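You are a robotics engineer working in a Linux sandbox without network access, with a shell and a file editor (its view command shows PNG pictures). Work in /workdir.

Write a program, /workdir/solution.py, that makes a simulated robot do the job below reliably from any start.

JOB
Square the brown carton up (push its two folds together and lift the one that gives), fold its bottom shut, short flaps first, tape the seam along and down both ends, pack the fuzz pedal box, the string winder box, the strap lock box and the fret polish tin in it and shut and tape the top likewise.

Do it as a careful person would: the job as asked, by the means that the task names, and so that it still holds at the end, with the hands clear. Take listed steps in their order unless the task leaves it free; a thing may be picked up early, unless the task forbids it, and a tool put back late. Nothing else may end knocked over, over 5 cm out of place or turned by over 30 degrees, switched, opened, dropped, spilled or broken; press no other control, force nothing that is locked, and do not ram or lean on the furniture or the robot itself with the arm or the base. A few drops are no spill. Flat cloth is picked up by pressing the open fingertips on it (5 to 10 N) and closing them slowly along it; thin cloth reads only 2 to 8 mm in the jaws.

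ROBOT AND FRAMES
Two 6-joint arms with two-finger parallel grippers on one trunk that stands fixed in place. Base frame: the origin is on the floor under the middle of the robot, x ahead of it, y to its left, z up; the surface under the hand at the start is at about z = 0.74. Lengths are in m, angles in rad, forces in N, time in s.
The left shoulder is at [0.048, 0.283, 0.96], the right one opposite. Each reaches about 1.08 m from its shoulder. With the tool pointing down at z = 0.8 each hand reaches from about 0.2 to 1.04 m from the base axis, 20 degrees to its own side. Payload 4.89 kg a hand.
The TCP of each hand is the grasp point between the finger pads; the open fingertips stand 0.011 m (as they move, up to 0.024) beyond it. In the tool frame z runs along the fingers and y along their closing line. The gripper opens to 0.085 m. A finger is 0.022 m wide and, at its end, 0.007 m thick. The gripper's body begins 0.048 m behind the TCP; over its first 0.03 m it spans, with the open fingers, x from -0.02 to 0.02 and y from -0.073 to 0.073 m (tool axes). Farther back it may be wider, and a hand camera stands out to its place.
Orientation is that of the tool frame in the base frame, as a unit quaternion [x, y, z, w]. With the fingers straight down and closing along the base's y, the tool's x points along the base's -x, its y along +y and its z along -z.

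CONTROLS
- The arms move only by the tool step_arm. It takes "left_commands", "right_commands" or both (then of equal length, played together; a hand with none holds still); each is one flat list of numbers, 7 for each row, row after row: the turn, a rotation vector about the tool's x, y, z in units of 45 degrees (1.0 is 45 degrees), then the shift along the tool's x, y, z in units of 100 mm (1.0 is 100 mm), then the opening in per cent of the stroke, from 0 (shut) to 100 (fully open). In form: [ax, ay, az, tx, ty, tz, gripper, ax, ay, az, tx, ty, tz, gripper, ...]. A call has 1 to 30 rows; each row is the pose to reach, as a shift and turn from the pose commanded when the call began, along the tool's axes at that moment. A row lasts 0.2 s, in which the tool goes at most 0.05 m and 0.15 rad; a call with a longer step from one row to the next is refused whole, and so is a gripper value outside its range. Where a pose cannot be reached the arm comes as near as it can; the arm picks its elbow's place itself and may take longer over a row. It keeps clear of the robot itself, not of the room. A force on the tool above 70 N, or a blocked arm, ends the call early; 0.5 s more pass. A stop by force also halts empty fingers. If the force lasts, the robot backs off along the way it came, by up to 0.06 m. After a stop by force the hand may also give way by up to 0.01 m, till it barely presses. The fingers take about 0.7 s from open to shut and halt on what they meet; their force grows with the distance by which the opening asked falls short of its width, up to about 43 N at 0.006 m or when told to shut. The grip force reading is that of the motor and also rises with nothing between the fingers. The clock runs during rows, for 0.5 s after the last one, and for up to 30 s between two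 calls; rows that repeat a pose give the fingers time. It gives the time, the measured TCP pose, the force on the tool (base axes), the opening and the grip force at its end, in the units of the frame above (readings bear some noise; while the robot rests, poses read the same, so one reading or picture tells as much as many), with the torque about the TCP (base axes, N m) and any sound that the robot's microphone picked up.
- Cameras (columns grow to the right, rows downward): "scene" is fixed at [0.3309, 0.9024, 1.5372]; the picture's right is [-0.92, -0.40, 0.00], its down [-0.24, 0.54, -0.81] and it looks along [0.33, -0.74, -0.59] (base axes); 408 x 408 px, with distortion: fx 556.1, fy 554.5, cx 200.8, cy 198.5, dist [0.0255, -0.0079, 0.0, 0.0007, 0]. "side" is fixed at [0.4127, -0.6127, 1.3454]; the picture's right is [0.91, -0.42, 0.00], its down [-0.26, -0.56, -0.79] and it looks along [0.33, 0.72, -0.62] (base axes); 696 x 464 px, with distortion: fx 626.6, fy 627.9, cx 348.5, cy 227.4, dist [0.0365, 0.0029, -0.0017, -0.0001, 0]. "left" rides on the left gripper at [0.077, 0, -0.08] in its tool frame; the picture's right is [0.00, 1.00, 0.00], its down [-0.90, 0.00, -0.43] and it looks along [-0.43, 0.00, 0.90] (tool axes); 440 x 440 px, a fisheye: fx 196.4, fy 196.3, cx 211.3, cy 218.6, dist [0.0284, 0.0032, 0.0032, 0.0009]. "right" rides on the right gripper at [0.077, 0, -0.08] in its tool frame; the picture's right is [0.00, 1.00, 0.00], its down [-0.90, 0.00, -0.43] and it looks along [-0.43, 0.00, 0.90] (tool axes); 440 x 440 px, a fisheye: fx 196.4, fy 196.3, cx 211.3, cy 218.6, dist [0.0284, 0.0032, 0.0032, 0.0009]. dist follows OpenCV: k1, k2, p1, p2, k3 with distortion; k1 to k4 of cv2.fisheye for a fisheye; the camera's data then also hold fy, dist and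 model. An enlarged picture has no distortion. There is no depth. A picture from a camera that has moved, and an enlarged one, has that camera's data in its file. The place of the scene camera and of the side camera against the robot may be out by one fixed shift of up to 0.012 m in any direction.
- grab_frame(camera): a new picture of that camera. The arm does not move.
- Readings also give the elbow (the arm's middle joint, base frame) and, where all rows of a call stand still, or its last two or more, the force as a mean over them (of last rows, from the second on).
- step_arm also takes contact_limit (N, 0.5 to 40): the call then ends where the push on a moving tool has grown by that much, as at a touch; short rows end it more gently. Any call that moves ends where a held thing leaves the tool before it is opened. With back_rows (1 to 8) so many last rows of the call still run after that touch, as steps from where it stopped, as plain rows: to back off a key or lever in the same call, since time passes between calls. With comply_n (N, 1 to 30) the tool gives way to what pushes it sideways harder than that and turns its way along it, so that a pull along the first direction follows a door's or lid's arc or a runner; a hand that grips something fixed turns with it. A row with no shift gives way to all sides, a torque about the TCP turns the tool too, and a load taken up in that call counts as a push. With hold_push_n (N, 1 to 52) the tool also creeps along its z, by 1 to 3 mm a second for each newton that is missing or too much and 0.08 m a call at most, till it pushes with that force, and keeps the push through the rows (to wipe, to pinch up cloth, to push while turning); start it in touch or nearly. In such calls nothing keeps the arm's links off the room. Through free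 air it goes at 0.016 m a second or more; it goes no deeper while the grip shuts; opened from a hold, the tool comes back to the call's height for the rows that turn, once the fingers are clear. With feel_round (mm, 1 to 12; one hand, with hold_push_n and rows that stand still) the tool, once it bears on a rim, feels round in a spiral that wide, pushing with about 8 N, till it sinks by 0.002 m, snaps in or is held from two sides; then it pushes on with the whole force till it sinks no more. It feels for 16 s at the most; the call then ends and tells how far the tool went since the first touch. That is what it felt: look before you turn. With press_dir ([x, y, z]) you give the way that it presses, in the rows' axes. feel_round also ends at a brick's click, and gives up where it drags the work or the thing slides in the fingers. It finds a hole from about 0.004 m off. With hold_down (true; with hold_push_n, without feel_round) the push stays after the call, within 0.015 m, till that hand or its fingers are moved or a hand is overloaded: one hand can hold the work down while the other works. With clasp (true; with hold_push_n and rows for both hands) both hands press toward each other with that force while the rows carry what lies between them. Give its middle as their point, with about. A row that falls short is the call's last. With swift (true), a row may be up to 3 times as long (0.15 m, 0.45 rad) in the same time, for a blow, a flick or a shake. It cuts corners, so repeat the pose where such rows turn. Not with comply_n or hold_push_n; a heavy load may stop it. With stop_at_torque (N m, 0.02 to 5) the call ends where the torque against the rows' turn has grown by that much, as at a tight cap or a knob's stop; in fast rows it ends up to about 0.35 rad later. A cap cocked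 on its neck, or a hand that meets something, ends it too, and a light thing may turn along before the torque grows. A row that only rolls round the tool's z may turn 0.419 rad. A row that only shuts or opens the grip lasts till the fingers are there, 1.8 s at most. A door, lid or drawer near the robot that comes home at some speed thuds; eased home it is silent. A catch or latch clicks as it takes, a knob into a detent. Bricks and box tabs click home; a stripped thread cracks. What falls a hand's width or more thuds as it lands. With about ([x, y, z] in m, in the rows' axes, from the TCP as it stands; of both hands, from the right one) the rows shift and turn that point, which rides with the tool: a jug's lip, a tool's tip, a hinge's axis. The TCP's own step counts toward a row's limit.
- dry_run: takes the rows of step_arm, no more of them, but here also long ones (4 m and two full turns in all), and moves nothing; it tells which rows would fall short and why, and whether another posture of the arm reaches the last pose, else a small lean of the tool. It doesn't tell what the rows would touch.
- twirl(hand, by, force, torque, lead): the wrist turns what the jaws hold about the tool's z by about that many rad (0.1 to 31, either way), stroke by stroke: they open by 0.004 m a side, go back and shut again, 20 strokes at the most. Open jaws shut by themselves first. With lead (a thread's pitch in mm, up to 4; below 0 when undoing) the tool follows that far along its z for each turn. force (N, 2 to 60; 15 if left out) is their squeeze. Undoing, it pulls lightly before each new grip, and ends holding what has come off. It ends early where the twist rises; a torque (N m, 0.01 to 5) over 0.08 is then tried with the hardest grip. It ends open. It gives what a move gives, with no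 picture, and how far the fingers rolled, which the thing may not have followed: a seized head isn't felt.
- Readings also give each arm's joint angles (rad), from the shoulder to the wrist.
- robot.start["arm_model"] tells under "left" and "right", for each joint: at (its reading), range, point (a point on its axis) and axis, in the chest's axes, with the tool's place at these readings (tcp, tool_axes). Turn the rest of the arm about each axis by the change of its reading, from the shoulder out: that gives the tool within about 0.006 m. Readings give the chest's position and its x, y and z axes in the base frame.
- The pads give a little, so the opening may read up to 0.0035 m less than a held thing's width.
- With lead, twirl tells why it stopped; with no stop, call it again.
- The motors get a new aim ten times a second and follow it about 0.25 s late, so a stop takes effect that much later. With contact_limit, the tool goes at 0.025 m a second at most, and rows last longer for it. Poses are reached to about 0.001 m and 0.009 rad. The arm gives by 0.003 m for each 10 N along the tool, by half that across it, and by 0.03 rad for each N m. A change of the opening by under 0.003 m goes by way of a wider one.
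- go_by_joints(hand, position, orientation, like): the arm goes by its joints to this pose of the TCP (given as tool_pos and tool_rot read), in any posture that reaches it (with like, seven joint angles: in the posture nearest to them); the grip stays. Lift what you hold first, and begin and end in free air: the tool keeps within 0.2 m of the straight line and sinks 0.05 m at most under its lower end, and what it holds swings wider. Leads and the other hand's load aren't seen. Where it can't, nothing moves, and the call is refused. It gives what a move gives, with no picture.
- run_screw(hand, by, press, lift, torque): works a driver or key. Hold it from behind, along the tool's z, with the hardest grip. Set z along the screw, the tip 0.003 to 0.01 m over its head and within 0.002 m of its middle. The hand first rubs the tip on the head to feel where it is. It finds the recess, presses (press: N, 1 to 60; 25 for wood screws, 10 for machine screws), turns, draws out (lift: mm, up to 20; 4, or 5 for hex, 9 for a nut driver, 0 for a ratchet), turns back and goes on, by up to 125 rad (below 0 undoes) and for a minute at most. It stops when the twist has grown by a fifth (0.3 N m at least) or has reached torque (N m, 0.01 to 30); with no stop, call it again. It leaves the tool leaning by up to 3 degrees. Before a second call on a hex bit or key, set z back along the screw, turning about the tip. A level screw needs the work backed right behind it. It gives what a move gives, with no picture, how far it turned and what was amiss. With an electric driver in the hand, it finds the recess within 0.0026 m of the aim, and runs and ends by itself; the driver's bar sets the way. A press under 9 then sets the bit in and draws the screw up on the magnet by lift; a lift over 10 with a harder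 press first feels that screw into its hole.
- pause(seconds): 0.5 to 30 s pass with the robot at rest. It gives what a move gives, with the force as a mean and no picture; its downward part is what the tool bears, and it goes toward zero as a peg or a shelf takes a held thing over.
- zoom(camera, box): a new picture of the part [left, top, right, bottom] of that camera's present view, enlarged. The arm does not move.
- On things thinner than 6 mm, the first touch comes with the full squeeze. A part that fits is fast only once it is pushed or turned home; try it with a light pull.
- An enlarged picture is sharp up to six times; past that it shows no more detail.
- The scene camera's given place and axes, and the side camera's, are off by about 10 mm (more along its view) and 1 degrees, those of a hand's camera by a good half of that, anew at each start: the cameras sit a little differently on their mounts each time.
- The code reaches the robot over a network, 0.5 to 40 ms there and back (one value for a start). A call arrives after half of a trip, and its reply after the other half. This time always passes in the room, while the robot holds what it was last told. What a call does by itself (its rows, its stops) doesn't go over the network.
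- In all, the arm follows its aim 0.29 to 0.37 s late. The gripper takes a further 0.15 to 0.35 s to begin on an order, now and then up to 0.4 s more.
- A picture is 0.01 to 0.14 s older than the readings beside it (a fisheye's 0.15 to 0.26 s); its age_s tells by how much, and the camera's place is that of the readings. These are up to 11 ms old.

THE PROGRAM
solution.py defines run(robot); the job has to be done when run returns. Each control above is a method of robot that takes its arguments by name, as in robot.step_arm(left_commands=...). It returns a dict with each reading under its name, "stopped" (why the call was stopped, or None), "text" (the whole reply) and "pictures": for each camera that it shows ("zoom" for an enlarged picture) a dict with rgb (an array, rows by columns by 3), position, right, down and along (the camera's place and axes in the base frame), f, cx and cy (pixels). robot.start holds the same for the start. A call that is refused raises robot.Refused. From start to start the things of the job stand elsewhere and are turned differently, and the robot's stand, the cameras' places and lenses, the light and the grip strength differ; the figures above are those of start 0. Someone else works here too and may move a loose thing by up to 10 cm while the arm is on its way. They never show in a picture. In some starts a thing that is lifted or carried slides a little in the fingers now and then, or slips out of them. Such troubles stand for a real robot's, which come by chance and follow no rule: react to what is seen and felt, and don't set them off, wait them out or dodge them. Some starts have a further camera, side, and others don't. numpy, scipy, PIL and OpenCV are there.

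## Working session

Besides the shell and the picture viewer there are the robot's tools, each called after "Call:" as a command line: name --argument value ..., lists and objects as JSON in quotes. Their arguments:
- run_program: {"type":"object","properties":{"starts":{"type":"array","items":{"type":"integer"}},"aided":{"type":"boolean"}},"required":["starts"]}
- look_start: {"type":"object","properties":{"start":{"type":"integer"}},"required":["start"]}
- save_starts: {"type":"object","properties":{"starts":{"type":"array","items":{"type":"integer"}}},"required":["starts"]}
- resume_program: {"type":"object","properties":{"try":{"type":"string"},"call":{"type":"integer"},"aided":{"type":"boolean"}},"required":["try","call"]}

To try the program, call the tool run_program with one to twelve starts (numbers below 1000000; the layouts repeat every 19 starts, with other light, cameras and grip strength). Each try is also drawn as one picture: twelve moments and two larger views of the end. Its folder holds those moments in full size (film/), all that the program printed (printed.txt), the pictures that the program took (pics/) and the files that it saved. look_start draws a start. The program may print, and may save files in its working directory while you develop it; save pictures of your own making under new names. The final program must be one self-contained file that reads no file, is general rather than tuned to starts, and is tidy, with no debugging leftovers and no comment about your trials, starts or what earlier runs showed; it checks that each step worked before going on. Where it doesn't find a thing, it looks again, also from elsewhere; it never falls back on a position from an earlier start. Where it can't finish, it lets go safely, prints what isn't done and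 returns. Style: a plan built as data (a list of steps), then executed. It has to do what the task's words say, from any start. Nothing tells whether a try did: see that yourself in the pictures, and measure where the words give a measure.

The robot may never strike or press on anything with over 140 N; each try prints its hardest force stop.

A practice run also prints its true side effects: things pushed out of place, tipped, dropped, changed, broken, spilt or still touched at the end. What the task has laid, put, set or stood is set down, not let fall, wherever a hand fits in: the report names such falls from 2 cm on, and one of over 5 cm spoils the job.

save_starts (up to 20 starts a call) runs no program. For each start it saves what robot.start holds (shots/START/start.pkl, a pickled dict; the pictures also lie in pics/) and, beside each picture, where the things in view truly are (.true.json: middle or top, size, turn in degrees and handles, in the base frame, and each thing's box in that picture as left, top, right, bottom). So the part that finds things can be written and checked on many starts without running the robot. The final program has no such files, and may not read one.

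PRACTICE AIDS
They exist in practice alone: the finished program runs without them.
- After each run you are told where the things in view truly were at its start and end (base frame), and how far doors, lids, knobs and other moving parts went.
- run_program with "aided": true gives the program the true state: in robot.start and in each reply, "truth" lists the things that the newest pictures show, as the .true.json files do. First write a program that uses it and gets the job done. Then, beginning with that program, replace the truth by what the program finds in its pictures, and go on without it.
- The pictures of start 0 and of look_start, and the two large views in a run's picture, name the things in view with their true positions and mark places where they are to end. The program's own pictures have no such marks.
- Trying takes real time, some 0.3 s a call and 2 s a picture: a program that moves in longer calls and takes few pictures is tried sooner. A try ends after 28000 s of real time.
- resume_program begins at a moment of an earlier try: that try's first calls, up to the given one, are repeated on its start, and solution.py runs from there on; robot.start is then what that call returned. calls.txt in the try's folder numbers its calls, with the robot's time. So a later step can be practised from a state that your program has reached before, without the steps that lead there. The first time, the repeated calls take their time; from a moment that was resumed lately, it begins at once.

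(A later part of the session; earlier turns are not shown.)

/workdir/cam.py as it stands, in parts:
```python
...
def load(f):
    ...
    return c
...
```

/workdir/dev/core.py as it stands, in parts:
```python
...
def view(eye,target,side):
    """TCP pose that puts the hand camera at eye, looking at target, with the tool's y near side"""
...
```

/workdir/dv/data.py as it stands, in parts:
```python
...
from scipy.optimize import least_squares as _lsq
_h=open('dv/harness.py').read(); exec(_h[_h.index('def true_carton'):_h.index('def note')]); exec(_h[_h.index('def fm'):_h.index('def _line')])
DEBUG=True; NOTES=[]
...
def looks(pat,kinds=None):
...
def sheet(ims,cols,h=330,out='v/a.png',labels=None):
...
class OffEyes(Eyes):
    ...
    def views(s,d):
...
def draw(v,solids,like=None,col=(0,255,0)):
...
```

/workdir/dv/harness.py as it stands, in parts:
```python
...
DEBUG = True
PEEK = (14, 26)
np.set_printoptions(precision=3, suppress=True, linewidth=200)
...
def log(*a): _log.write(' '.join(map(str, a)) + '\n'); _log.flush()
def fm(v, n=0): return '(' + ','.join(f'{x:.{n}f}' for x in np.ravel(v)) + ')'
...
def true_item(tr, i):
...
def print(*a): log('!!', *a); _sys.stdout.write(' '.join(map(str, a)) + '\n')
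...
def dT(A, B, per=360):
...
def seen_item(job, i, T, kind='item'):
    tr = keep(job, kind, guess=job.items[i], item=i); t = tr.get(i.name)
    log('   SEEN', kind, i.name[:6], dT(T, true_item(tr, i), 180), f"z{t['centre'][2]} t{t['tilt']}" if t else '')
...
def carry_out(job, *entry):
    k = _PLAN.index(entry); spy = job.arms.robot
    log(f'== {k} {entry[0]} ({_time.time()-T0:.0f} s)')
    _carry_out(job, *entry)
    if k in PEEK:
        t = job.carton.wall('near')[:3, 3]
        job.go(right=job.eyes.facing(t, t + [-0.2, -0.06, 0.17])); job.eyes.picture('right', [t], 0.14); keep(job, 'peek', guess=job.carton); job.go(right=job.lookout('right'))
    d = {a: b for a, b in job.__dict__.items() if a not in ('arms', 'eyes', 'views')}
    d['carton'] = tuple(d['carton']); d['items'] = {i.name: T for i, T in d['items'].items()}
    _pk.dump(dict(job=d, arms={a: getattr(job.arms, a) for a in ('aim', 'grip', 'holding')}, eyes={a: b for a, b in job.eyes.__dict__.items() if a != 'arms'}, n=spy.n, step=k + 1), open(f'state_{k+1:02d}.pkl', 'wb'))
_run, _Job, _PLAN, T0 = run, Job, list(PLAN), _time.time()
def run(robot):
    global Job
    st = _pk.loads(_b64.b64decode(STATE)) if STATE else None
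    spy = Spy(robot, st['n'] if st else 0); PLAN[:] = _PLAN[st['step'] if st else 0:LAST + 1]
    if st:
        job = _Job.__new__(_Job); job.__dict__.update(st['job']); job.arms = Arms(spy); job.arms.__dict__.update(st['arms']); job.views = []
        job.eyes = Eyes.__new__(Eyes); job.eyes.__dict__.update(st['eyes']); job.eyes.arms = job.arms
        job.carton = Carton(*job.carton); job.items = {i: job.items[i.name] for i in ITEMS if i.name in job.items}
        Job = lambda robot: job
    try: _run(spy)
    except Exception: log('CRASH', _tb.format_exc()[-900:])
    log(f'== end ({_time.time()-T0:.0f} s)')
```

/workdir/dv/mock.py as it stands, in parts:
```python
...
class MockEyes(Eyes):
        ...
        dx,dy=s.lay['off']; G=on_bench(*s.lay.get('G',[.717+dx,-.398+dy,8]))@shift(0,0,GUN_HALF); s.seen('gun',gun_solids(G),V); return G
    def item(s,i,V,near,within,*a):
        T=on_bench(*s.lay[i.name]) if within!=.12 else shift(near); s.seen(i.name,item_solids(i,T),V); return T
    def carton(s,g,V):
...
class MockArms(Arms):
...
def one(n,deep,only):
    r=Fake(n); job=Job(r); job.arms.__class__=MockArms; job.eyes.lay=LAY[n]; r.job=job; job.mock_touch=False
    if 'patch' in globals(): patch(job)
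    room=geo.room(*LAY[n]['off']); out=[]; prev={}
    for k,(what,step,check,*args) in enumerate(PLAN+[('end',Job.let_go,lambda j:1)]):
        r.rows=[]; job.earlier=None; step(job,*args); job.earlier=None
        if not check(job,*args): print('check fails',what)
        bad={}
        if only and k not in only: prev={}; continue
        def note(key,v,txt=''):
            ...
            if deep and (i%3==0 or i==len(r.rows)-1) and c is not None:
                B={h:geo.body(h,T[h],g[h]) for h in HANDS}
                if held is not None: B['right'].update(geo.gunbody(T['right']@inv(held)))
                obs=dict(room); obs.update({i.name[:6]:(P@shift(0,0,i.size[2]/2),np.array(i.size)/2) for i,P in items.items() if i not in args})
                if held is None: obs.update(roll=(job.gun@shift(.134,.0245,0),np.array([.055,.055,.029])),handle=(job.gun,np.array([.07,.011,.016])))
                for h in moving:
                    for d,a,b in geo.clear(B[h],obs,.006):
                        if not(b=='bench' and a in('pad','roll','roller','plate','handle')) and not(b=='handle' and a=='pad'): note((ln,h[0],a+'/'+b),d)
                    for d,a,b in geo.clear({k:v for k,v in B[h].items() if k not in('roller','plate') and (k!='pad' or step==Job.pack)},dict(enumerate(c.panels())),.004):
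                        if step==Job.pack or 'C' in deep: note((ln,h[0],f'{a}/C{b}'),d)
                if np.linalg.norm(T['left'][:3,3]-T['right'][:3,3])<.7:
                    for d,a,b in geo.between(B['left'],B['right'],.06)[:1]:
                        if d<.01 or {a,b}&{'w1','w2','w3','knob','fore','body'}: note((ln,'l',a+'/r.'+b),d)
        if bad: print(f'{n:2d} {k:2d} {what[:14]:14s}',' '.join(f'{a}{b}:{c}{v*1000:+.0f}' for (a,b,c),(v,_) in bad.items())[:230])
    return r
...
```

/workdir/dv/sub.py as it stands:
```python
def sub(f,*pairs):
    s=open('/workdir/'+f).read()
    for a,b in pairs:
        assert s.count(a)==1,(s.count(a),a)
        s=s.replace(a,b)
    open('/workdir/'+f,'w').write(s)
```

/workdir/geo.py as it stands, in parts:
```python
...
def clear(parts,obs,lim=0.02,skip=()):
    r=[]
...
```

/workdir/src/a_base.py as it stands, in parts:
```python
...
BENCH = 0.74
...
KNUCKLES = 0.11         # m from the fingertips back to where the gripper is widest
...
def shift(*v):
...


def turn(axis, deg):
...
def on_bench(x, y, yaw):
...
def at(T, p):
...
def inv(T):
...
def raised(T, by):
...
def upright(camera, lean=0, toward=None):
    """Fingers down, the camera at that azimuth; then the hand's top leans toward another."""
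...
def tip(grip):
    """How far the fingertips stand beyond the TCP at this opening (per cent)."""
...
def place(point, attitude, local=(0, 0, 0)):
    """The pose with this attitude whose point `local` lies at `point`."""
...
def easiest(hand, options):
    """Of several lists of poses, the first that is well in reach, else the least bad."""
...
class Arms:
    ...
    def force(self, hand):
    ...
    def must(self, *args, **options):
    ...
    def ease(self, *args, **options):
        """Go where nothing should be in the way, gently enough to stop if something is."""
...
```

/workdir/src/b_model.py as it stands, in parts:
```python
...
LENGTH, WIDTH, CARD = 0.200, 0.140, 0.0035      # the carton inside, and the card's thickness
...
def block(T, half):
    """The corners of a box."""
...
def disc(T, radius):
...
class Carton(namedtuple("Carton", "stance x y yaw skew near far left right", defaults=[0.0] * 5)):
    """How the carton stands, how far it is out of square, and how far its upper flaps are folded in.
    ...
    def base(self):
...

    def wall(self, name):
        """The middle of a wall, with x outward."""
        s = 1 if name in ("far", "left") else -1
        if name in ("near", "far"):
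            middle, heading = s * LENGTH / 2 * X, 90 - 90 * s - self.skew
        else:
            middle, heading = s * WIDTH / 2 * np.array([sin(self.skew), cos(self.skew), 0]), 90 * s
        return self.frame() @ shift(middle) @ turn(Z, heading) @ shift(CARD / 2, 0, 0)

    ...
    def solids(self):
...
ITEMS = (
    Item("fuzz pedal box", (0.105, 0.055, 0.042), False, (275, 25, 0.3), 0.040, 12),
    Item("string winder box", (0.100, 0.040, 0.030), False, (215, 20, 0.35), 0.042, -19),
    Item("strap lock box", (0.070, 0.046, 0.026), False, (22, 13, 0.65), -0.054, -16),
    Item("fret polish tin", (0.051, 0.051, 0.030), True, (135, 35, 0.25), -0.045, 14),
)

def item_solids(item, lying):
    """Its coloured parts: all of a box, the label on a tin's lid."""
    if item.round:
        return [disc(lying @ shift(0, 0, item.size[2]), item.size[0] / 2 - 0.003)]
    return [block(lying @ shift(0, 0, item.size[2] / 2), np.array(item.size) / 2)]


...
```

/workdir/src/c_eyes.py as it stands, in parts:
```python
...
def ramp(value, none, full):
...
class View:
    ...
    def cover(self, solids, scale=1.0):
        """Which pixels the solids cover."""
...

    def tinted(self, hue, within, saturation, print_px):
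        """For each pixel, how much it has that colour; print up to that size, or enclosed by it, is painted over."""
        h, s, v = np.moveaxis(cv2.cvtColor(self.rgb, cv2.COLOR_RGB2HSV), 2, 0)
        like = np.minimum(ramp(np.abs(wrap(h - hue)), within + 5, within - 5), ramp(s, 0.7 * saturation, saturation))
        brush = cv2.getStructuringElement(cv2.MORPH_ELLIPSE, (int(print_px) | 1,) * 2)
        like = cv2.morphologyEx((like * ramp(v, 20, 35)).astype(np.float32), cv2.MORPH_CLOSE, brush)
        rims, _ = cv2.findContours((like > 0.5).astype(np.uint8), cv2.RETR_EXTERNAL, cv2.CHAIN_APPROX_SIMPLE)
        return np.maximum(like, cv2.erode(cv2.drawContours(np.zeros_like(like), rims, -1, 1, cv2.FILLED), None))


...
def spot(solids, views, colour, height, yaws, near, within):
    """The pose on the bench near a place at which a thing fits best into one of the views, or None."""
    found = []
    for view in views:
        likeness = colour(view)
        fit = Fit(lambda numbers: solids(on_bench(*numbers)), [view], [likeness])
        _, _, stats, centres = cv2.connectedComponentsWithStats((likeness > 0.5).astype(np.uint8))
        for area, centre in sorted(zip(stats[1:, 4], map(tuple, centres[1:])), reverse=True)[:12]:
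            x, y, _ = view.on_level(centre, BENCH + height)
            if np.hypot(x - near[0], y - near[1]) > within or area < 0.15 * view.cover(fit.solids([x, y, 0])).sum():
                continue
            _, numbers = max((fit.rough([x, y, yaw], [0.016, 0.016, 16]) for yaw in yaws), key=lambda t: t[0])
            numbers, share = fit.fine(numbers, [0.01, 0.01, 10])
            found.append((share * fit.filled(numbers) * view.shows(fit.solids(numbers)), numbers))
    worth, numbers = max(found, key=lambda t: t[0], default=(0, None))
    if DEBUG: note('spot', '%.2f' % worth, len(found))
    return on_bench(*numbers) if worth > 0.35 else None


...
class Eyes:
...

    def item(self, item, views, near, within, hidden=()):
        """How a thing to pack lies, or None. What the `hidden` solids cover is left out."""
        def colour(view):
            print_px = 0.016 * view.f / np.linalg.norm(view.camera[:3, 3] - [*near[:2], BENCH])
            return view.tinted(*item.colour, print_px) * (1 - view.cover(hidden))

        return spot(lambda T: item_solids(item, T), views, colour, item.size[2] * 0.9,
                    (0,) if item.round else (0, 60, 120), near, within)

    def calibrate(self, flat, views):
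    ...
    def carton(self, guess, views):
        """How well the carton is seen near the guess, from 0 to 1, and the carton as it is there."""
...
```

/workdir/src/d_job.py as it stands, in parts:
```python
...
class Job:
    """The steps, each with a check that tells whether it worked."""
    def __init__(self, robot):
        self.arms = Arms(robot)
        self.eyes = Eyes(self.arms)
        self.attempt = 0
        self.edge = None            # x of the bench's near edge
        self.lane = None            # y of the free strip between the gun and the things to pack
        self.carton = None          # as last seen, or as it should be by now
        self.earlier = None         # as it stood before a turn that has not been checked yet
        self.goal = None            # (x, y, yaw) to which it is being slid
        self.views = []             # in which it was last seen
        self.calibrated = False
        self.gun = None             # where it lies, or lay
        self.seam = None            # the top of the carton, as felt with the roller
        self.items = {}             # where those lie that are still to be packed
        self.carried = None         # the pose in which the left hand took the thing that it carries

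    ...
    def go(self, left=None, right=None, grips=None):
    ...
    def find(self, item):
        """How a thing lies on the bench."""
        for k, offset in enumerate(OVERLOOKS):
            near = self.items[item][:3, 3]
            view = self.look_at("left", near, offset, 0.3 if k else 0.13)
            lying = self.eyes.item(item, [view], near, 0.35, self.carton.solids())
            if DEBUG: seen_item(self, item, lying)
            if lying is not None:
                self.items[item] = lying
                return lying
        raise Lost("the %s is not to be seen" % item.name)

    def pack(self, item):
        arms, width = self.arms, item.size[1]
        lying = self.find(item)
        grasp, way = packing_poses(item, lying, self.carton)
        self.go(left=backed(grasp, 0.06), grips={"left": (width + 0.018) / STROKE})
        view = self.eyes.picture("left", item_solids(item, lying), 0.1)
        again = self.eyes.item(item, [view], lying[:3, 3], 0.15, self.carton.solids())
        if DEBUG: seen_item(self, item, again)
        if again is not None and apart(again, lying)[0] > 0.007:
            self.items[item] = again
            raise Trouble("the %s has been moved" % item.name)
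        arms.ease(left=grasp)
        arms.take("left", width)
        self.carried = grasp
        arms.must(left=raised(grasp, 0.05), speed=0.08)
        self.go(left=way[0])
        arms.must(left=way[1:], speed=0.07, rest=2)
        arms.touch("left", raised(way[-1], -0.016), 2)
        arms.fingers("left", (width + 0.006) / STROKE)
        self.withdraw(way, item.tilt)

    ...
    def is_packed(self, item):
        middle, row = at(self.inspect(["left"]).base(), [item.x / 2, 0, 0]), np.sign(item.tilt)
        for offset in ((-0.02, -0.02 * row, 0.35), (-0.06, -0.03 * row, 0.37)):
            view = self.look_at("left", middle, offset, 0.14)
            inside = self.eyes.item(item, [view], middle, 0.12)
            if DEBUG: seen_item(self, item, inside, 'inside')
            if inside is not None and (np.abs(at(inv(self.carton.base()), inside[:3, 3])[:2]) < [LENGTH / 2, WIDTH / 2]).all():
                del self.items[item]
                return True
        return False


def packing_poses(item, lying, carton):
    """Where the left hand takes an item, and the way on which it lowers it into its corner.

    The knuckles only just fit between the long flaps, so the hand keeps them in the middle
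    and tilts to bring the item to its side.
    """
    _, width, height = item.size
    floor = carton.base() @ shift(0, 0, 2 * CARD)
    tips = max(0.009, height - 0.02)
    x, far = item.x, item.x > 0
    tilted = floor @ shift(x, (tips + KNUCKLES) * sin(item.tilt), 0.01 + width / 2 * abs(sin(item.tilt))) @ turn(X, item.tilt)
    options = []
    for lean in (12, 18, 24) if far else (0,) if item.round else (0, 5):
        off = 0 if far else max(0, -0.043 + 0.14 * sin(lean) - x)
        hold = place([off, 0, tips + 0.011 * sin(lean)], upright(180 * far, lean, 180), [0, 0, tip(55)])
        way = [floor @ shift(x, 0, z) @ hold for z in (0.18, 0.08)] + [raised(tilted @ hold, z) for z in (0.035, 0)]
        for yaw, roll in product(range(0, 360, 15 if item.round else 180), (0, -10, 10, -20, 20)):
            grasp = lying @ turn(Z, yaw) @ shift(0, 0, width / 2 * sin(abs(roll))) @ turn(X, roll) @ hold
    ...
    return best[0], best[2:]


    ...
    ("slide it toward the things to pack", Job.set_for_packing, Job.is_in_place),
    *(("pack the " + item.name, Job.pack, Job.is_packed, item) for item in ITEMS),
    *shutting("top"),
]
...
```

```bash
cd /workdir && cat > /tmp/x.py <<'E'
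def _exp(self, way, tilt):
    arms=self.arms; low=arms.aim['left']; B=self.carton.base()
    K=at(low,[0,0,tip(55)-KNUCKLES])
    for t in (12,14,16,18,20):
        T=shift(K)@turn(B[:3,0],t-12)@shift(-K)@low; T=raised(T,low[2,3]-T[2,3]+.0005*(t-12))
        arms.must(left=T,speed=.03,rest=5); F0=arms.force('left')
        arms.must(left=raised(T,.012),speed=.05,rest=8); note('tilt',t,fm(F0,1),fm(arms.force('left'),1))
        arms.must(left=T,speed=.05)
    arms.must(left=low,speed=.03); _w(self,way,tilt)
_w=_Job.withdraw; _Job.withdraw=_exp
E
sed -i 's/^if a\[:1\]/if a[:1]/' mk; sed -i "s#glob.glob(f'runs/{int(a\[1\]):03d}_\*')\[0\]#glob.glob(f'runs/{a[1]}*')[0]#" mk; X=/tmp/x.py ./mk 19 048_start13 16
```

```text
resume 048_start13 call 265
```

Call:
resume_program --try "048_start13" --call 265 --aided true

```text
start 13: the program ran to its end; ended at 1144 s after 140 calls; force stops 0; side effects: string winder box was let fall 4 cm into its place; picture: runs/049_start13/film.png
truly, at the start (base frame, m): brown carton middle [0.809, -0.157, 0.742], turned -81.0 degrees; fuzz pedal box middle [0.832, 0.07, 0.761], turned 17.0 degrees; brown carton inside top [0.765, -0.164, 0.813], turned -81.0 degrees; string winder box middle [0.984, 0.09, 0.755], turned 150.0 degrees; strap lock box middle [0.761, 0.194, 0.753], turned -20.0 degrees; fret polish tin middle [0.879, 0.17, 0.755], turned -38.0 degrees; bass knob middle [0.696, 0.255, 0.749], turned -90.0 degrees; bridge saddle middle [0.64, 0.255, 0.749], turned -90.0 degrees; bridge thumb nut middle [0.696, 0.31, 0.75], turned -90.0 degrees; bridge saddle middle [0.64, 0.31, 0.749], turned -90.0 degrees; bass knob middle [0.752, 0.31, 0.749], turned -90.0 degrees; bridge thumb nut middle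 [0.696, 0.365, 0.75], turned -90.0 degrees; bridge saddle middle [0.64, 0.365, 0.749], turned -90.0 degrees; bass knob middle [0.752, 0.365, 0.749], turned -90.0 degrees; bridge thumb nut middle [0.696, 0.42, 0.75], turned -90.0 degrees; bridge saddle middle [0.64, 0.42, 0.749], turned -90.0 degrees
truly, at the end (base frame, m): brown carton middle [0.752, -0.218, 0.792], turned 179.0 degrees; fuzz pedal box middle [0.794, -0.109, 0.768], turned -5.0 degrees; brown carton inside top [0.754, -0.147, 0.748], turned 179.0 degrees; string winder box middle [0.793, -0.187, 0.762], turned 180.0 degrees; strap lock box middle [0.702, -0.173, 0.76], turned 0.0 degrees; fret polish tin middle [0.879, 0.17, 0.755], turned -38.0 degrees; brown carton front top flap middle [0.752, -0.219, 0.879], turned to -1.3 degrees (shut 90.0, open 0.0); brown carton back top flap middle [0.755, -0.074, 0.879], turned to -1.4 degrees (shut 90.0, open 0.0); brown carton right top flap middle [0.652, -0.144, 0.875], turned to 0.0 degrees (shut 90.0, open 0.0); brown carton left top flap middle [0.856, -0.148, 0.875], turned to 0.0 degrees (shut 90.0, open 0.0); brown carton back wall middle [0.755, -0.075, 0.792], turned to 90.3 degrees (shut 90.0, open 0.0); brown carton right wall middle [0.652, -0.144, 0.792], turned to 89.7 degrees (shut 90.0, open 0.0); brown carton left wall middle [0.856, -0.149, 0.792], turned to 89.7 degrees (shut 90.0, open 0.0); brown carton front bottom flap middle [0.753, -0.183, 0.742], turned to 90.0 degrees (shut 90.0, open 0.0); brown carton back bottom flap middle [0.754, -0.11, 0.742], turned to 90.0 degrees (shut 90.0, open 0.0); brown carton right bottom flap middle [0.688, -0.145, 0.745], turned to 89.7 degrees (shut 90.0, open 0.0)
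truly, parts that move: brown carton back bottom flap turns from 90 (shut) to 0 (open) degrees: 0 at the start, -1.5 to 90.4 on the way, 90 at the end; brown carton right bottom flap turns from 90 (shut) to 0 (open) degrees: -0 at the start, -0 to 114.9 on the way, 89.7 at the end; brown carton back wall turns from 90 (shut) to 0 (open) degrees: 178 at the start, 48.7 to 178 on the way, 90.3 at the end; brown carton front bottom flap turns from 90 (shut) to 0 (open) degrees: 0 at the start, -1.1 to 90.3 on the way, 90 at the end; brown carton left bottom flap turns from 90 (shut) to 0 (open) degrees: 0 at the start, 0 to 113.7 on the way, 89.7 at the end; brown carton left top flap turns from 90 (shut) to 0 (open) degrees: 0 at the start, 0 to 0 on the way, 0 at the end; brown carton left wall turns from 90 (shut) to 0 (open) degrees: 2 at the start, 2 to 131.3 on the way, 89.7 at the end; brown carton right wall turns from 90 (shut) to 0 (open) degrees: 2 at the start, 2 to 131.3 on the way, 89.7 at the end
pack the strap lock box: a move was cut short: stopped in row 9 (left hand): the force on the tool changed by as much as was asked; the commanded pose now lies on the row's line, as far along as the tool got
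pack the strap lock box: a move was cut short: stopped in row 5 (left hand): the force on the tool changed by as much as was asked; the commanded pose now lies on the row's line, as far along as the tool got
Stopped at 'pack the strap lock box': it did not work in three goes.
Not done: pack the strap lock box; pack the fret polish tin.
```

```bash
cd /workdir && grep -vE '^\[[0-9]+\] (inspec|find|:)|^\[[0-9]+\]  ' runs/049_start13/log.txt | cut -c1-150 | sed 's/the commanded pose.*//' | head -100
```

```text
== 16 pack the fuzz pedal box (1207 s)
      spot 0.50 1
   SEEN item fuzz p (832,71) y17 err(0.3,0.7) -0.0 z0.761 t0
[268] pack:423 l(807,62,843) F(0.2,-0.1,-0.3) g74
      spot 0.84 1
   SEEN item fuzz p (832,70) y17 err(-0.3,-0.2) -0.1 z0.761 t0
[270] pack:430 l(827,71,784) F(0.2,-0.7,-0.5) g74
[271] pack:431 l(827,71,785) F(-0.2,-0.3,0.3) g55
[272] pack:433 l(828,71,834) F(-0.1,-0.8,-1.3) g55
[273] pack:434 l(794,-145,972) F(-0.2,-0.1,-1.8) g55
[274] pack:435 l(793,-128,806) F(0.0,0.0,-1.9) g55
[275] pack:436 l(793,-128,797) F(-0.6,0.4,-1.2) g55
    >> touch
[276] pack:437 l(793,-128,797) F(0.1,0.1,-0.7) g62
[277] pack:438 l(793,-128,797) F(0.0,0.0,-0.1) g62
[278] pack:438 l(793,-128,808) F(0.1,0.1,-0.0) g62
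      tilt 12 (0.0,0.0,-0.1) (0.1,0.1,-0.0)
[279] pack:438 l(793,-128,797) F(0.2,0.4,0.9) g62
[280] pack:438 l(793,-125,797) F(-0.0,-0.0,0.2) g62
[281] pack:438 l(793,-124,809) F(0.1,-0.1,0.1) g62
      tilt 14 (-0.0,-0.0,0.2) (0.1,-0.1,0.1)
[282] pack:438 l(793,-124,798) F(0.0,0.9,0.4) g62
[283] pack:438 l(792,-122,799) F(0.1,-0.7,0.1) g62
[284] pack:438 l(793,-123,811) F(-0.2,0.2,-0.2) g61
      tilt 16 (0.1,-0.7,0.1) (-0.2,0.2,-0.2)
[285] pack:438 l(793,-122,799) F(0.4,-0.4,0.8) g61
[286] pack:438 l(792,-120,800) F(-0.2,-1.0,-0.1) g61
[287] pack:438 l(793,-120,812) F(0.2,-0.5,0.1) g61
      tilt 18 (-0.2,-1.0,-0.1) (0.2,-0.5,0.1)
[288] pack:438 l(792,-120,800) F(-0.1,0.1,0.3) g61
[289] pack:438 l(793,-116,801) F(-0.5,-0.5,-0.2) g61
[290] pack:438 l(793,-117,813) F(-0.3,0.6,-0.1) g61
      tilt 20 (-0.5,-0.5,-0.2) (-0.3,0.6,-0.1)
[291] pack:438 l(793,-117,802) F(0.7,0.4,3.3) g61
[292] pack:438 l(792,-127,797) F(-1.3,1.9,1.9) g62
[293] withdr:445 l(792,-128,827) F(-0.1,0.2,0.3) g61
[294] withdr:447 l(792,-147,971) F(-0.4,0.3,0.0) g61
   SEEN 0.83 bottom 756,-140 y-4.4 s-0.6 f(-1,0,0,-0)  err(-0.2,+0.1) y-0.2 s-0.8 true f(0,0,-0,-1) rms0.3 tilt90 
[297] is_pac:454 l(747,-93,1013) F(-0.2,0.0,0.2) g61 r(701,-451,1064) F(-0.1,-0.2,0.0) g26
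      spot 0.70 1
   SEEN inside fuzz p (808,-124) y-5 err(10.8,-1.9) +0.1 z0.768 t0
== 17 pack the string winder box (1308 s)
      spot 0.83 1
   SEEN item string (984,89) y-30 err(-0.5,-0.5) +0.4 z0.755 t0
[301] pack:423 l(961,103,830) F(-0.2,-0.0,-0.1) g58
      spot 0.90 1
   SEEN item string (983,90) y-30 err(-0.9,0.4) -0.4 z0.755 t0
[303] pack:430 l(979,91,773) F(0.6,-0.2,-0.6) g58
[304] pack:431 l(979,91,773) F(-0.1,-0.1,0.1) g39
[305] pack:433 l(979,91,822) F(0.4,-0.7,-0.3) g39
[306] pack:434 l(794,-145,959) F(0.4,-0.2,-0.5) g39
[307] pack:435 l(790,-171,815) F(-4.5,3.1,27.7) g39
[308] pack:436 l(790,-171,816) F(-0.1,1.4,2.5) g39
    >> touch
[309] pack:437 l(789,-172,816) F(-0.2,1.2,3.6) g46
[310] pack:438 l(789,-171,816) F(-0.1,1.6,4.0) g46
[311] pack:438 l(789,-171,826) F(-0.1,0.0,0.0) g46
      tilt 12 (-0.1,1.6,4.0) (-0.1,0.0,0.0)
[312] pack:438 l(789,-172,816) F(-1.1,-0.2,4.2) g46
[313] pack:438 l(789,-168,815) F(0.4,-1.6,2.1) g46
[314] pack:438 l(790,-169,826) F(0.1,0.1,0.0) g46
      tilt 14 (0.4,-1.6,2.1) (0.1,0.1,0.0)
[315] pack:438 l(789,-169,815) F(-1.3,0.3,1.6) g46
[316] pack:438 l(789,-166,816) F(0.1,-0.6,-0.1) g46
[317] pack:438 l(790,-166,828) F(-0.1,0.1,0.1) g46
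      tilt 16 (0.1,-0.6,-0.1) (-0.1,0.1,0.1)
[318] pack:438 l(790,-166,816) F(1.5,-0.1,0.7) g46
[319] pack:438 l(790,-163,817) F(0.1,-0.1,0.1) g46
[320] pack:438 l(790,-164,828) F(-0.1,-0.0,-0.1) g46
      tilt 18 (0.1,-0.1,0.1) (-0.1,-0.0,-0.1)
[321] pack:438 l(790,-163,816) F(0.5,0.5,0.2) g46
[322] pack:438 l(790,-161,818) F(0.2,-0.7,0.7) g46
[323] pack:438 l(791,-160,829) F(-0.0,-0.0,-0.1) g46
      tilt 20 (0.2,-0.7,0.7) (-0.0,-0.0,-0.1)
[324] pack:438 l(790,-160,818) F(-0.1,-0.8,0.9) g46
[325] pack:438 l(789,-172,816) F(0.0,-1.0,2.5) g46
[326] withdr:445 l(789,-172,843) F(-0.2,0.0,0.1) g46
[327] withdr:447 l(793,-142,958) F(0.3,-0.1,0.4) g46
   SEEN 0.82 bottom 756,-143 y-2.9 s-0.4 f(-1,0,1,-0)  err(+0.0,+0.2) y-0.3 s-0.6 true f(0,0,0,-1) rms0.4 tilt90 
[330] is_pac:454 l(772,-80,1016) F(-0.0,-0.0,0.1) g46 r(700,-454,1065) F(0.1,0.3,-0.1) g26
      spot 0.42 1
   SEEN inside string (796,-187) y-3 err(2.6,-1.7) -0.5 z0.762 t0
== 18 pack the strap lock box (1408 s)
      spot 0.91 1
   SEEN item strap  (761,194) y-20 err(-0.3,0.3) -0.5 z0.753 t0
[334] pack:423 l(771,190,974) F(-0.3,0.9,-0.4) g64
[335] pack:423 l(773,191,828) F(0.1,-0.2,-0.4) g64
      spot 0.92 1
   SEEN item strap  (763,193) y-20 err(2.3,-0.7) -0.3 z0.753 t0
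[337] pack:430 l(769,191,770) F(0.1,-0.3,0.2) g64
[338] pack:431 l(769,191,770) F(0.2,-0.1,0.0) g46
[339] pack:433 l(770,190,821) F(-0.2,-0.1,-0.9) g46
[340] pack:434 l(741,24,976) F(-1.0,0.7,-0.9) g46
[341] pack:434 l(712,-141,958) F(-0.6,0.2,-0.2) g46
[342] pack:434 l(712,-141,958) F(0.0,0.0,-0.8) g46
[343] pack:435 l(711,-167,791) F(0.2,0.1,-0.4) g46
[344] pack:436 l(711,-167,783) F(0.5,1.0,0.2) g46
    >> touch
[345] pack:437 l(711,-167,783) F(0.1,0.1,0.2) g52
[346] pack:438 l(711,-167,783) F(0.1,0.0,0.0) g52
```

```bash
cd /workdir && sed -n '/withdr:447 l(71/,$p' runs/049_start13/log.txt | cut -c1-150 | sed 's/the commanded pose.*//' | head -40; python3 - <<'E'
exec(open('/workdir/dv/data.py').read())
ims=[];lb=[]
for d in looks('049*',['inside','item']):
    if d['kind']=='item' and int(d['id'][-3:])<340: continue
    e=OffEyes(d); v=e.views(d)[0]; i=[k for k in ITEMS if k.name==d['item'][0]][0]
    ims+=[np.clip(v.rgb*1.6,0,255).astype(np.uint8)]; lb.append(d['id']+d['kind'])
sheet(ims[:8],4,380,labels=lb)
E
```

```text
[363] withdr:447 l(713,-140,956) F(0.1,0.5,-0.7) g52
[364] inspec:59 l(729,19,1064) F(-1.2,-0.3,-0.2) g52
[365] inspec:59 l(729,19,1064) F(0.1,0.0,0.1) g52
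   SEEN 0.81 bottom 754,-146 y-1.4 s-0.4 f(-1,1,-1,0)  err(-0.0,+0.4) y+0.0 s-0.2 true f(0,0,-1,-1) rms0.4 tilt90 
[367] is_pac:454 l(753,-105,1015) F(-0.1,0.0,0.1) g52 r(699,-457,1064) F(-0.1,-0.1,0.0) g26
      spot 0.27 1
   SEEN inside strap  NONE z0.76 t0
[369] is_pac:454 l(752,-120,1038) F(-0.1,0.1,0.1) g52 r(697,-457,1065) F(0.1,-0.1,-0.0) g26
      spot 0.25 1
   SEEN inside strap  NONE z0.76 t0
[371] find:411 l(757,220,941) F(0.1,0.0,0.1) g52 r(698,-458,1065) F(-0.1,0.0,-0.1) g26
      spot 0.00 0
   SEEN item strap  NONE z0.76 t0
[373] find:411 l(661,238,1017) F(-0.2,0.2,0.1) g52 r(698,-458,1065) F(0.1,0.2,-0.0) g26
      spot 0.00 1
   SEEN item strap  NONE z0.76 t0
[375] find:411 l(768,326,1055) F(0.1,0.0,0.1) g52 r(698,-457,1065) F(-0.1,0.1,0.0) g26
      spot 0.42 1
   SEEN item strap  (894,501) y100 err(192.2,674.1) -79.8 z0.76 t0
[377] pack:423 l(892,511,828) F(0.2,0.3,-0.4) g64
      spot 0.27 2
   SEEN item strap  NONE z0.76 t0
[379] pack:430 l(893,511,801) F(0.0,1.1,1.9) g64
    >> touch
!! pack the strap lock box: a move was cut short: stopped in row 9 (left hand): the force on the tool changed by as much as was asked; the commanded p
[380] let_go:82 l(892,510,840) F(-0.2,0.4,-1.2) g64 r(687,-473,1100) F(0.1,0.4,-0.5) g26
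[381] let_go:84 l(728,14,1061) F(0.1,-0.3,0.0) g64 r(728,-307,1065) F(-0.0,0.1,-0.4) g26
[382] let_go:84 l(728,14,1061) F(0.2,0.1,0.2) g64 r(728,-307,1065) F(0.2,-0.0,-0.2) g26
[383] inspec:59 l(727,15,1065) F(0.1,-0.1,-0.2) g64
   SEEN 0.78 bottom 754,-146 y-1.5 s-0.5 f(-1,1,-1,0)  err(+0.1,+0.3) y-0.1 s-0.3 true f(0,0,-1,-1) rms0.4 tilt90 
[385] is_pac:454 l(753,-104,1013) F(-0.2,0.1,0.2) g64 r(698,-457,1065) F(-0.1,-0.3,0.1) g26
      spot 0.23 1
   SEEN inside strap  NONE z0.76 t0
[387] is_pac:454 l(752,-120,1041) F(0.2,0.2,0.1) g64 r(699,-457,1065) F(0.1,0.1,0.1) g26
      spot 0.24 1
   SEEN inside strap  NONE z0.76 t0
[389] find:411 l(886,527,942) F(0.6,0.0,0.1) g64 r(698,-458,1065) F(-0.5,0.8,-0.3) g26
[390] find:411 l(886,527,942) F(0.1,-0.1,0.1) g64 r(698,-458,1065) F(0.0,0.1,0.0) g26
      spot 0.40 2
   SEEN item strap  (1041,542) y95 err(339.0,714.9) -85.5 z0.76 t0
```

View /workdir/v/a.png

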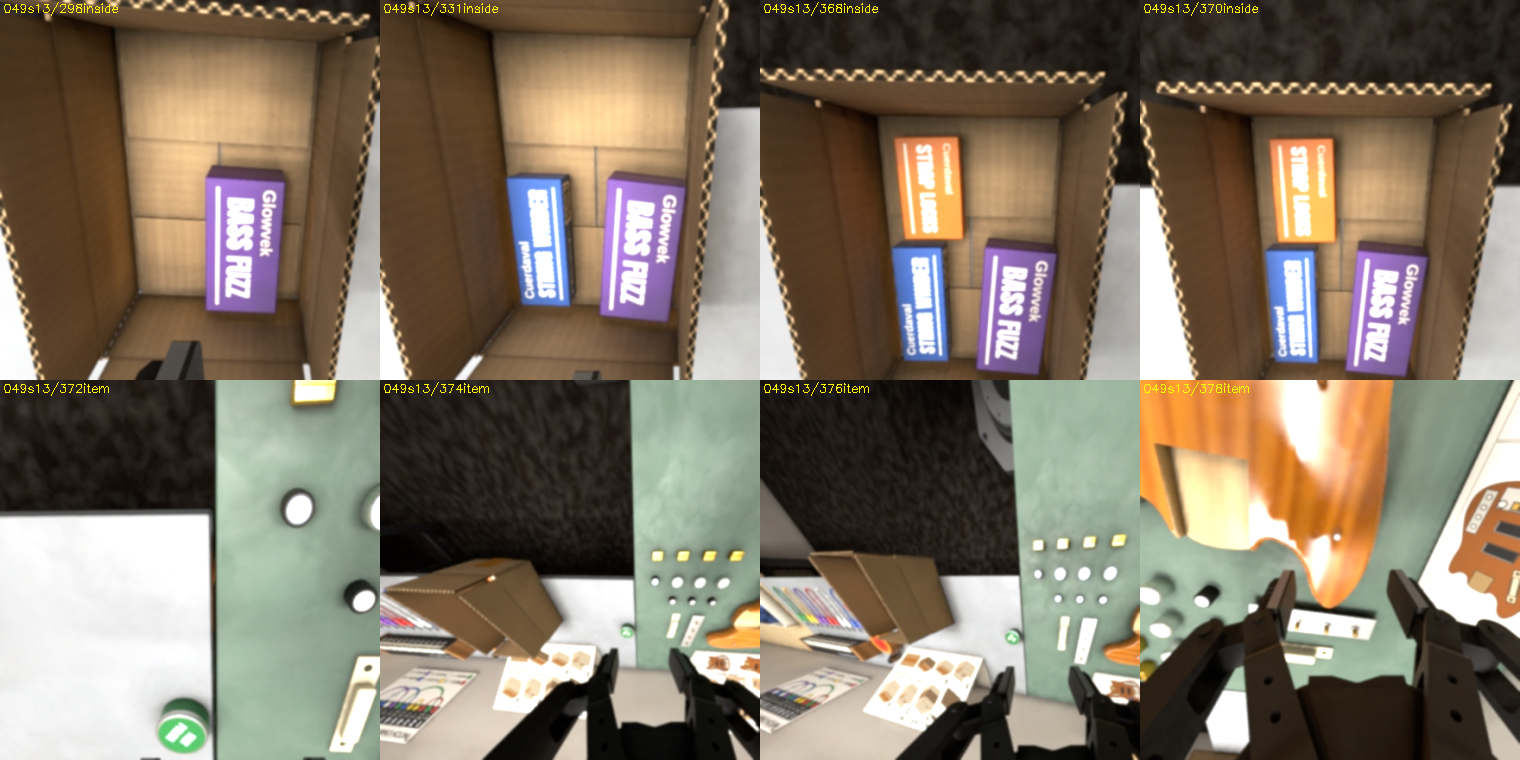

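```bash
cd /workdir && cat > dv/x8.py <<'E'
exec(open('/workdir/dv/data.py').read())
CAL=pickle.load(open('dv/cal.pkl','rb')); ims=[]
for d in looks('04[4-9]*',['inside','item','bench']):
    e=OffEyes(d)
    if int(d['run'][:3])<47:
        if d['kind']=='bench': continue
        e.error,e.white=CAL.get(d['run']) or CAL['032_start0']
    v=e.views(d)[0]; t=d['truth'].get('strap lock box')
    if d['kind']=='bench' or not t or d['item'][0][:5]!='strap' or int(d['id'][-3:])>371: continue
    T=on_bench(*t['centre'][:2],t['yaw'])@shift(0,0,t['centre'][2]-.753); m=v.cover(item_solids(ITEMS[2],T)); inn=cv2.erode(m,np.ones((7,7)))>0; ring=(cv2.dilate(m,np.ones((61,61)))-cv2.dilate(m,np.ones((11,11))))>0
    h,s,val=np.moveaxis(cv2.cvtColor(v.rgb,cv2.COLOR_RGB2HSV),2,0); l=np.log(v.rgb+4); rg=l[...,0]-l[...,1]; q=lambda a,k,p:fm(np.percentile(a[k],p)*(1 if a is h else 100))
    o=inn&(s>.55)
    print(d['id'],d['kind'],'in h',q(h,o,[10,50,90]),'s',q(s,inn,[30,50,90]),'rg',q(rg,inn,[30,50,90]),'| ring h',q(h,ring,[10,50,90]),'s',q(s,ring,[50,90,99]),'rg',q(rg,ring,[50,90,99]))
E
python3 dv/x8.py
```

```text
044s0/212 item in h (24,25,25) s (43,69,76) rg (29,51,57) | ring h (22,38,79) s (2,6,23) rg (1,3,7)
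045s0/213 item in h (24,27,29) s (36,65,74) rg (21,42,51) | ring h (15,42,283) s (1,6,20) rg (0,3,7)
046s15/211 item in h (24,26,27) s (47,65,77) rg (30,48,54) | ring h (196,205,214) s (4,4,5) rg (-2,-1,-1)
046s7/211 item in h (22,27,28) s (45,66,71) rg (28,44,54) | ring h (24,100,273) s (1,2,6) rg (-0,1,4)
049s13/333 item in h (25,26,26) s (45,69,76) rg (31,50,55) | ring h (24,109,218) s (4,14,16) rg (-1,1,3)
049s13/336 item in h (22,24,25) s (48,69,77) rg (33,53,60) | ring h (24,47,116) s (10,17,46) rg (0,3,21)
049s13/368 inside in h (21,24,25) s (44,64,72) rg (31,50,54) | ring h (27,32,221) s (42,74,83) rg (20,43,52)
049s13/370 inside in h (21,24,25) s (43,62,72) rg (30,49,54) | ring h (27,32,221) s (41,68,82) rg (20,40,52)
```

```bash
cd /workdir && cat > dv/x9.py <<'E'
exec(open('/workdir/dv/data.py').read())
ims=[]
for d in looks('049*',['inside']):
    e=OffEyes(d); v=e.views(d)[0]; i=[k for k in ITEMS if k.name==d['item'][0]][0]; c=Carton(*d['carton']); near=at(c.base(),[i.x/2,0,0])
    pp=0.016*v.f/np.linalg.norm(v.camera[:3,3]-near); L=v.tinted(*i.colour,pp); t=d['truth'][i.name]; T=on_bench(*t['centre'][:2],t['yaw'])@shift(0,0,t['centre'][2]-BENCH-i.size[2]/2)
    ims.append(draw(v,item_solids(i,T),L))
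sheet(ims[:4],4,380)
E
python3 dv/x9.py
```

```text
(no output)
```

View /workdir/v/a.png

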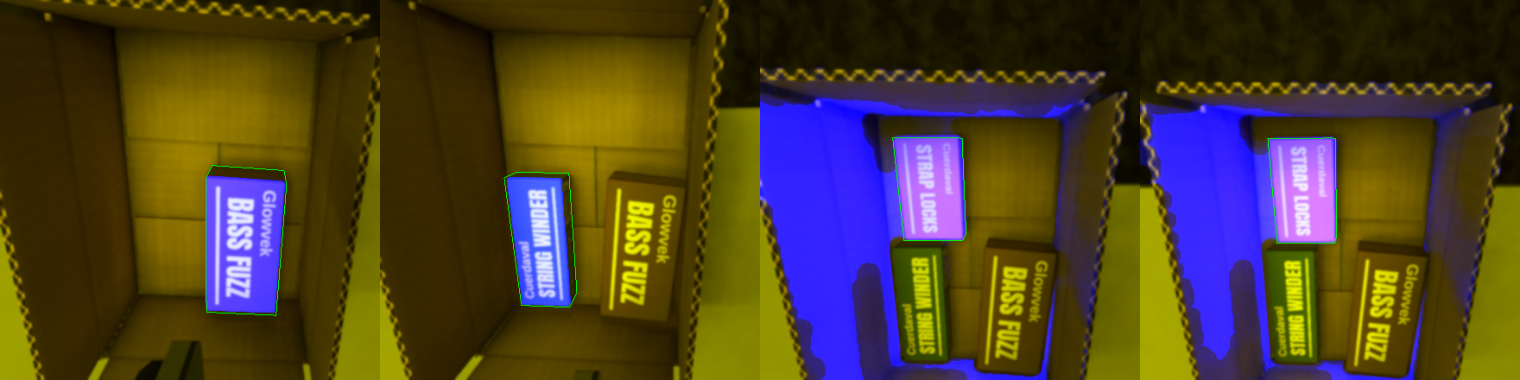

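```bash
cd /workdir && python3 - <<'E'
exec(open('dv/sub.py').read())
sub('src/c_eyes.py',
('''            if np.hypot(x - near[0], y - near[1]) > within or area < 0.15 * view.cover(fit.solids([x, y, 0])).sum():
''','''            whole = view.cover(fit.solids([x, y, 0])).sum()
            if np.hypot(x - near[0], y - near[1]) > within or not 0.15 * whole < area < 2 * whole:
'''),
("if worth > 0.35 else None","if worth > 0.45 else None"),
('''    def item(self, item, views, near, within, hidden=()):
        """How a thing to pack lies, or None. What the `hidden` solids cover is left out."""
        def colour(view):
            print_px = 0.016 * view.f / np.linalg.norm(view.camera[:3, 3] - [*near[:2], BENCH])
            return view.tinted(*item.colour, print_px) * (1 - view.cover(hidden))

        return spot(lambda T: item_solids(item, T), views, colour, item.size[2] * 0.9,
                    (0,) if item.round else (0, 60, 120), near, within)
''','''    def item(self, item, views, near, within, hidden=(), packed=False):
        """How a thing to pack lies, or None. What the `hidden` solids cover is left out.

        In the carton only its top is lit well enough to tell its colour.
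        """
        def colour(view):
            print_px = 0.016 * view.f / np.linalg.norm(view.camera[:3, 3] - [*near[:2], BENCH])
            lit = ramp(view.rgb.max(2) / self.lit[view.hand], 0.42, 0.55) if packed else 1
            return view.tinted(*item.colour, print_px, lit) * (1 - view.cover(hidden))

        return spot(lambda T: item_solids(item, raised(T, 2 * CARD * packed), packed), views, colour, item.size[2],
                    (0,) if item.round else (0, 60, 120), near, within)
'''),
("def tinted(self, hue, within, saturation, print_px):","def tinted(self, hue, within, saturation, print_px, lit=1):"),
("(like * ramp(v, 20, 35))","(like * lit * ramp(v, 20, 35))"))
sub('src/b_model.py',
('''def item_solids(item, lying):
    """Its coloured parts: all of a box, the label on a tin's lid."""
    if item.round:
        return [disc(lying @ shift(0, 0, item.size[2]), item.size[0] / 2 - 0.003)]
    return [block(lying @ shift(0, 0, item.size[2] / 2), np.array(item.size) / 2)]
''','''def item_solids(item, lying, top_only=False):
    """Its coloured parts: all of a box, the label on a tin's lid."""
    top, half = lying @ shift(0, 0, item.size[2]), np.array(item.size) / 2 * [1, 1, not top_only]
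    return [disc(top, half[0] - 0.003) if item.round else block(top @ shift(0, 0, -half[2]), half)]
'''),("0.040, 12),","0.040, 10),"),("0.042, -19),","0.042, -17),"),("-0.054, -16),","-0.054, -19),"))
sub('src/d_job.py',
("        self.carried = None ","        self.packed = {}            # where those were seen that are in the carton\n        self.carried = None "),
("self.eyes.item(item, [view], near, 0.35, self.carton.solids())","self.eyes.item(item, [view], near, 0.13 + 0.06 * k, self.carton.solids())"),
('''        arms.must(left=way[1:], speed=0.07, rest=2)
''','''        arms.must(left=way[1:3], speed=0.07, rest=2)
        arms.ease(left=way[3])
'''),
('''            inside = self.eyes.item(item, [view], middle, 0.12)
''','''            inside = self.eyes.item(item, [view], middle, 0.12, packed=True)
'''),
('''                del self.items[item]
                return True
        return False
''','''                self.items.pop(item, None)
                self.packed[item] = inside
                return True
        return False

    def push_aside(self, item):
        """Push a packed thing to the left wall with shut fingertips, to make room beside it."""
        arms, floor, (_, width, height) = self.arms, self.carton.floor(), item.size
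        x, y, _ = at(inv(floor), self.packed[item][:3, 3])
        start, end, low = y - width / 2 - 0.02, WIDTH / 2 - width - 0.011, height - 0.014
        marks = ((0, 0.17), (0, 0.08), (start, height + 0.015), (start, low), (end, low), (end - 0.004, height + 0.015))
        way = easiest("left", [[floor @ shift(x, y, z) @ turn(X, np.degrees(y / KNUCKLES))
                                @ place([0, 0, 0], upright(180, lean), [0, 0, tip(0)]) for y, z in marks] for lean in (12, 18, 24)])
        self.go(left=way[0], grips={"left": 0})
        arms.must(left=way[1:3], speed=0.07, rest=2)
        arms.ease(left=way[3:5], rest=2)
        arms.must(left=[way[5], way[1], way[0]], speed=0.07)

    def is_aside(self, item):
        return self.is_packed(item) and at(inv(self.carton.base()), self.packed[item][:3, 3])[1] > (WIDTH - item.size[1]) / 2 - 0.008
'''),
("    floor = carton.base() @ shift(0, 0, 2 * CARD)\n","    floor = carton.floor()\n"),
('''    *(("pack the " + item.name, Job.pack, Job.is_packed, item) for item in ITEMS),
''','''    ("pack the " + ITEMS[0].name, Job.pack, Job.is_packed, ITEMS[0]),
    ("make room beside it", Job.push_aside, Job.is_aside, ITEMS[0]),
    *(("pack the " + item.name, Job.pack, Job.is_packed, item) for item in ITEMS[1:]),
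'''))
sub('src/b_model.py',('''    def wall(self''','''    def floor(self):
        return self.base() @ shift(0, 0, 2 * CARD)

    def wall(self'''))
sub('dv/harness.py',("PEEK = (14, 26)","PEEK = (14, 27)"),("guess=job.items[i], item=i","guess=job.items.get(i), item=i"),
("d['items'] = {i.name: T for i, T in d['items'].items()}","d.update({k: {i.name: T for i, T in d[k].items()} for k in ('items', 'packed')})"),
("job.items = {i: job.items[i.name] for i in ITEMS if i.name in job.items}","job.__dict__.update({k: {i: T for i in ITEMS for n, T in st['job'].get(k, {}).items() if n == i.name} for k in ('items', 'packed')})"))
sub('dv/mock.py',("def item(s,i,V,near,within,*a):","def item(s,i,V,near,within,*a,packed=False):"),("if within!=.12 else shift(near)","if not packed else s.job.carton.base()@shift(i.x,np.sign(i.tilt)*.04,0)"),("r.job=job;","r.job=job.eyes.job=job;"),("step==Job.pack)}","step in(Job.pack,Job.push_aside))}"),("if step==Job.pack or","if step in(Job.pack,Job.push_aside) or"))
E
cat > dv/x9.py <<'E'
exec(open('/workdir/dv/data.py').read())
ims=[]
for d in looks('04[89]*',['inside','item']):
    e=OffEyes(d); v=e.views(d)[0]; i=[k for k in ITEMS if k.name==d['item'][0]][0]; c=Carton(*d['carton']); NOTES.clear(); ins=d['kind']=='inside'
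    near=at(c.base(),[i.x/2,0,0]) if ins else d['guess'][:3,3]
    T=e.item(i,[v],near,.12,packed=True) if ins else e.item(i,[v],near,.35,c.solids())
    print(d['id'],d['kind'],i.name[:6],dT(T,true_item(d['truth'],i),180),NOTES)
    if d['id'] in('049s13/267',): ims.append(draw(v,item_solids(i,true_item(d['truth'],i)),v.tinted(*i.colour,.016*v.f/.28))); ims.append(draw(v,[]))
sheet(ims[:4],4,380)
E
python3 dv/x9.py; python3 dv/mock.py 0,17 D 17 | tail -3
```

```text
048s13/267 item fuzz p (832,71) y17 err(0.4,0.6) -0.0 ['spot 0.50 1']
048s13/269 item fuzz p (831,69) y17 err(-0.6,-0.6) -0.1 ['spot 0.85 1']
048s13/279 inside fuzz p NONE ['spot 0.43 1']
048s13/287 item string (983,89) y-30 err(-0.6,-0.7) +0.4 ['spot 0.85 1']
048s13/289 item string (983,90) y-30 err(-0.9,0.3) -0.4 ['spot 0.87 1']
049s13/267 item fuzz p (832,71) y17 err(0.3,0.7) -0.0 ['spot 0.50 1']
049s13/269 item fuzz p (832,70) y17 err(-0.3,-0.2) -0.1 ['spot 0.84 1']
049s13/298 inside fuzz p (796,-123) y-5 err(-1.3,-0.6) +0.2 ['spot 0.96 1']
049s13/300 item string (984,89) y-30 err(-0.5,-0.5) +0.4 ['spot 0.83 1']
049s13/302 item string (983,90) y-30 err(-0.9,0.4) -0.4 ['spot 0.90 1']
049s13/331 inside string (793,-184) y-2 err(-0.4,0.7) -0.4 ['spot 0.97 1']
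049s13/333 item strap  (761,194) y-20 err(-0.3,0.3) -0.4 ['spot 0.91 1']
049s13/336 item strap  (763,193) y-20 err(2.2,-0.7) -0.2 ['spot 0.92 1']
049s13/368 inside strap  (702,-172) y0 err(-0.4,0.7) +0.1 ['spot 0.99 1']
049s13/370 inside strap  (702,-172) y0 err(0.3,0.7) +0.1 ['spot 1.00 2']
049s13/372 item strap  NONE ['spot 0.00 0']
049s13/374 item strap  NONE ['spot 0.00 1']
049s13/376 item strap  NONE ['spot 0.41 1']
049s13/378 item strap  NONE ['spot 0.21 1']
049s13/386 inside strap  (702,-172) y0 err(-0.1,0.7) +0.2 ['spot 1.00 1']
049s13/388 inside strap  (703,-172) y0 err(0.5,0.6) +0.2 ['spot 0.99 1']
049s13/391 item strap  NONE ['spot 0.33 1']
049s13/393 item strap  NONE ['spot 0.35 3']
049s13/401 inside strap  (702,-172) y0 err(-0.0,0.9) +0.1 ['spot 1.00 1']
049s13/403 inside strap  (702,-172) y0 err(0.3,0.6) +0.1 ['spot 1.00 1']
calls 279 pics 62 time 957.7000000000004
```

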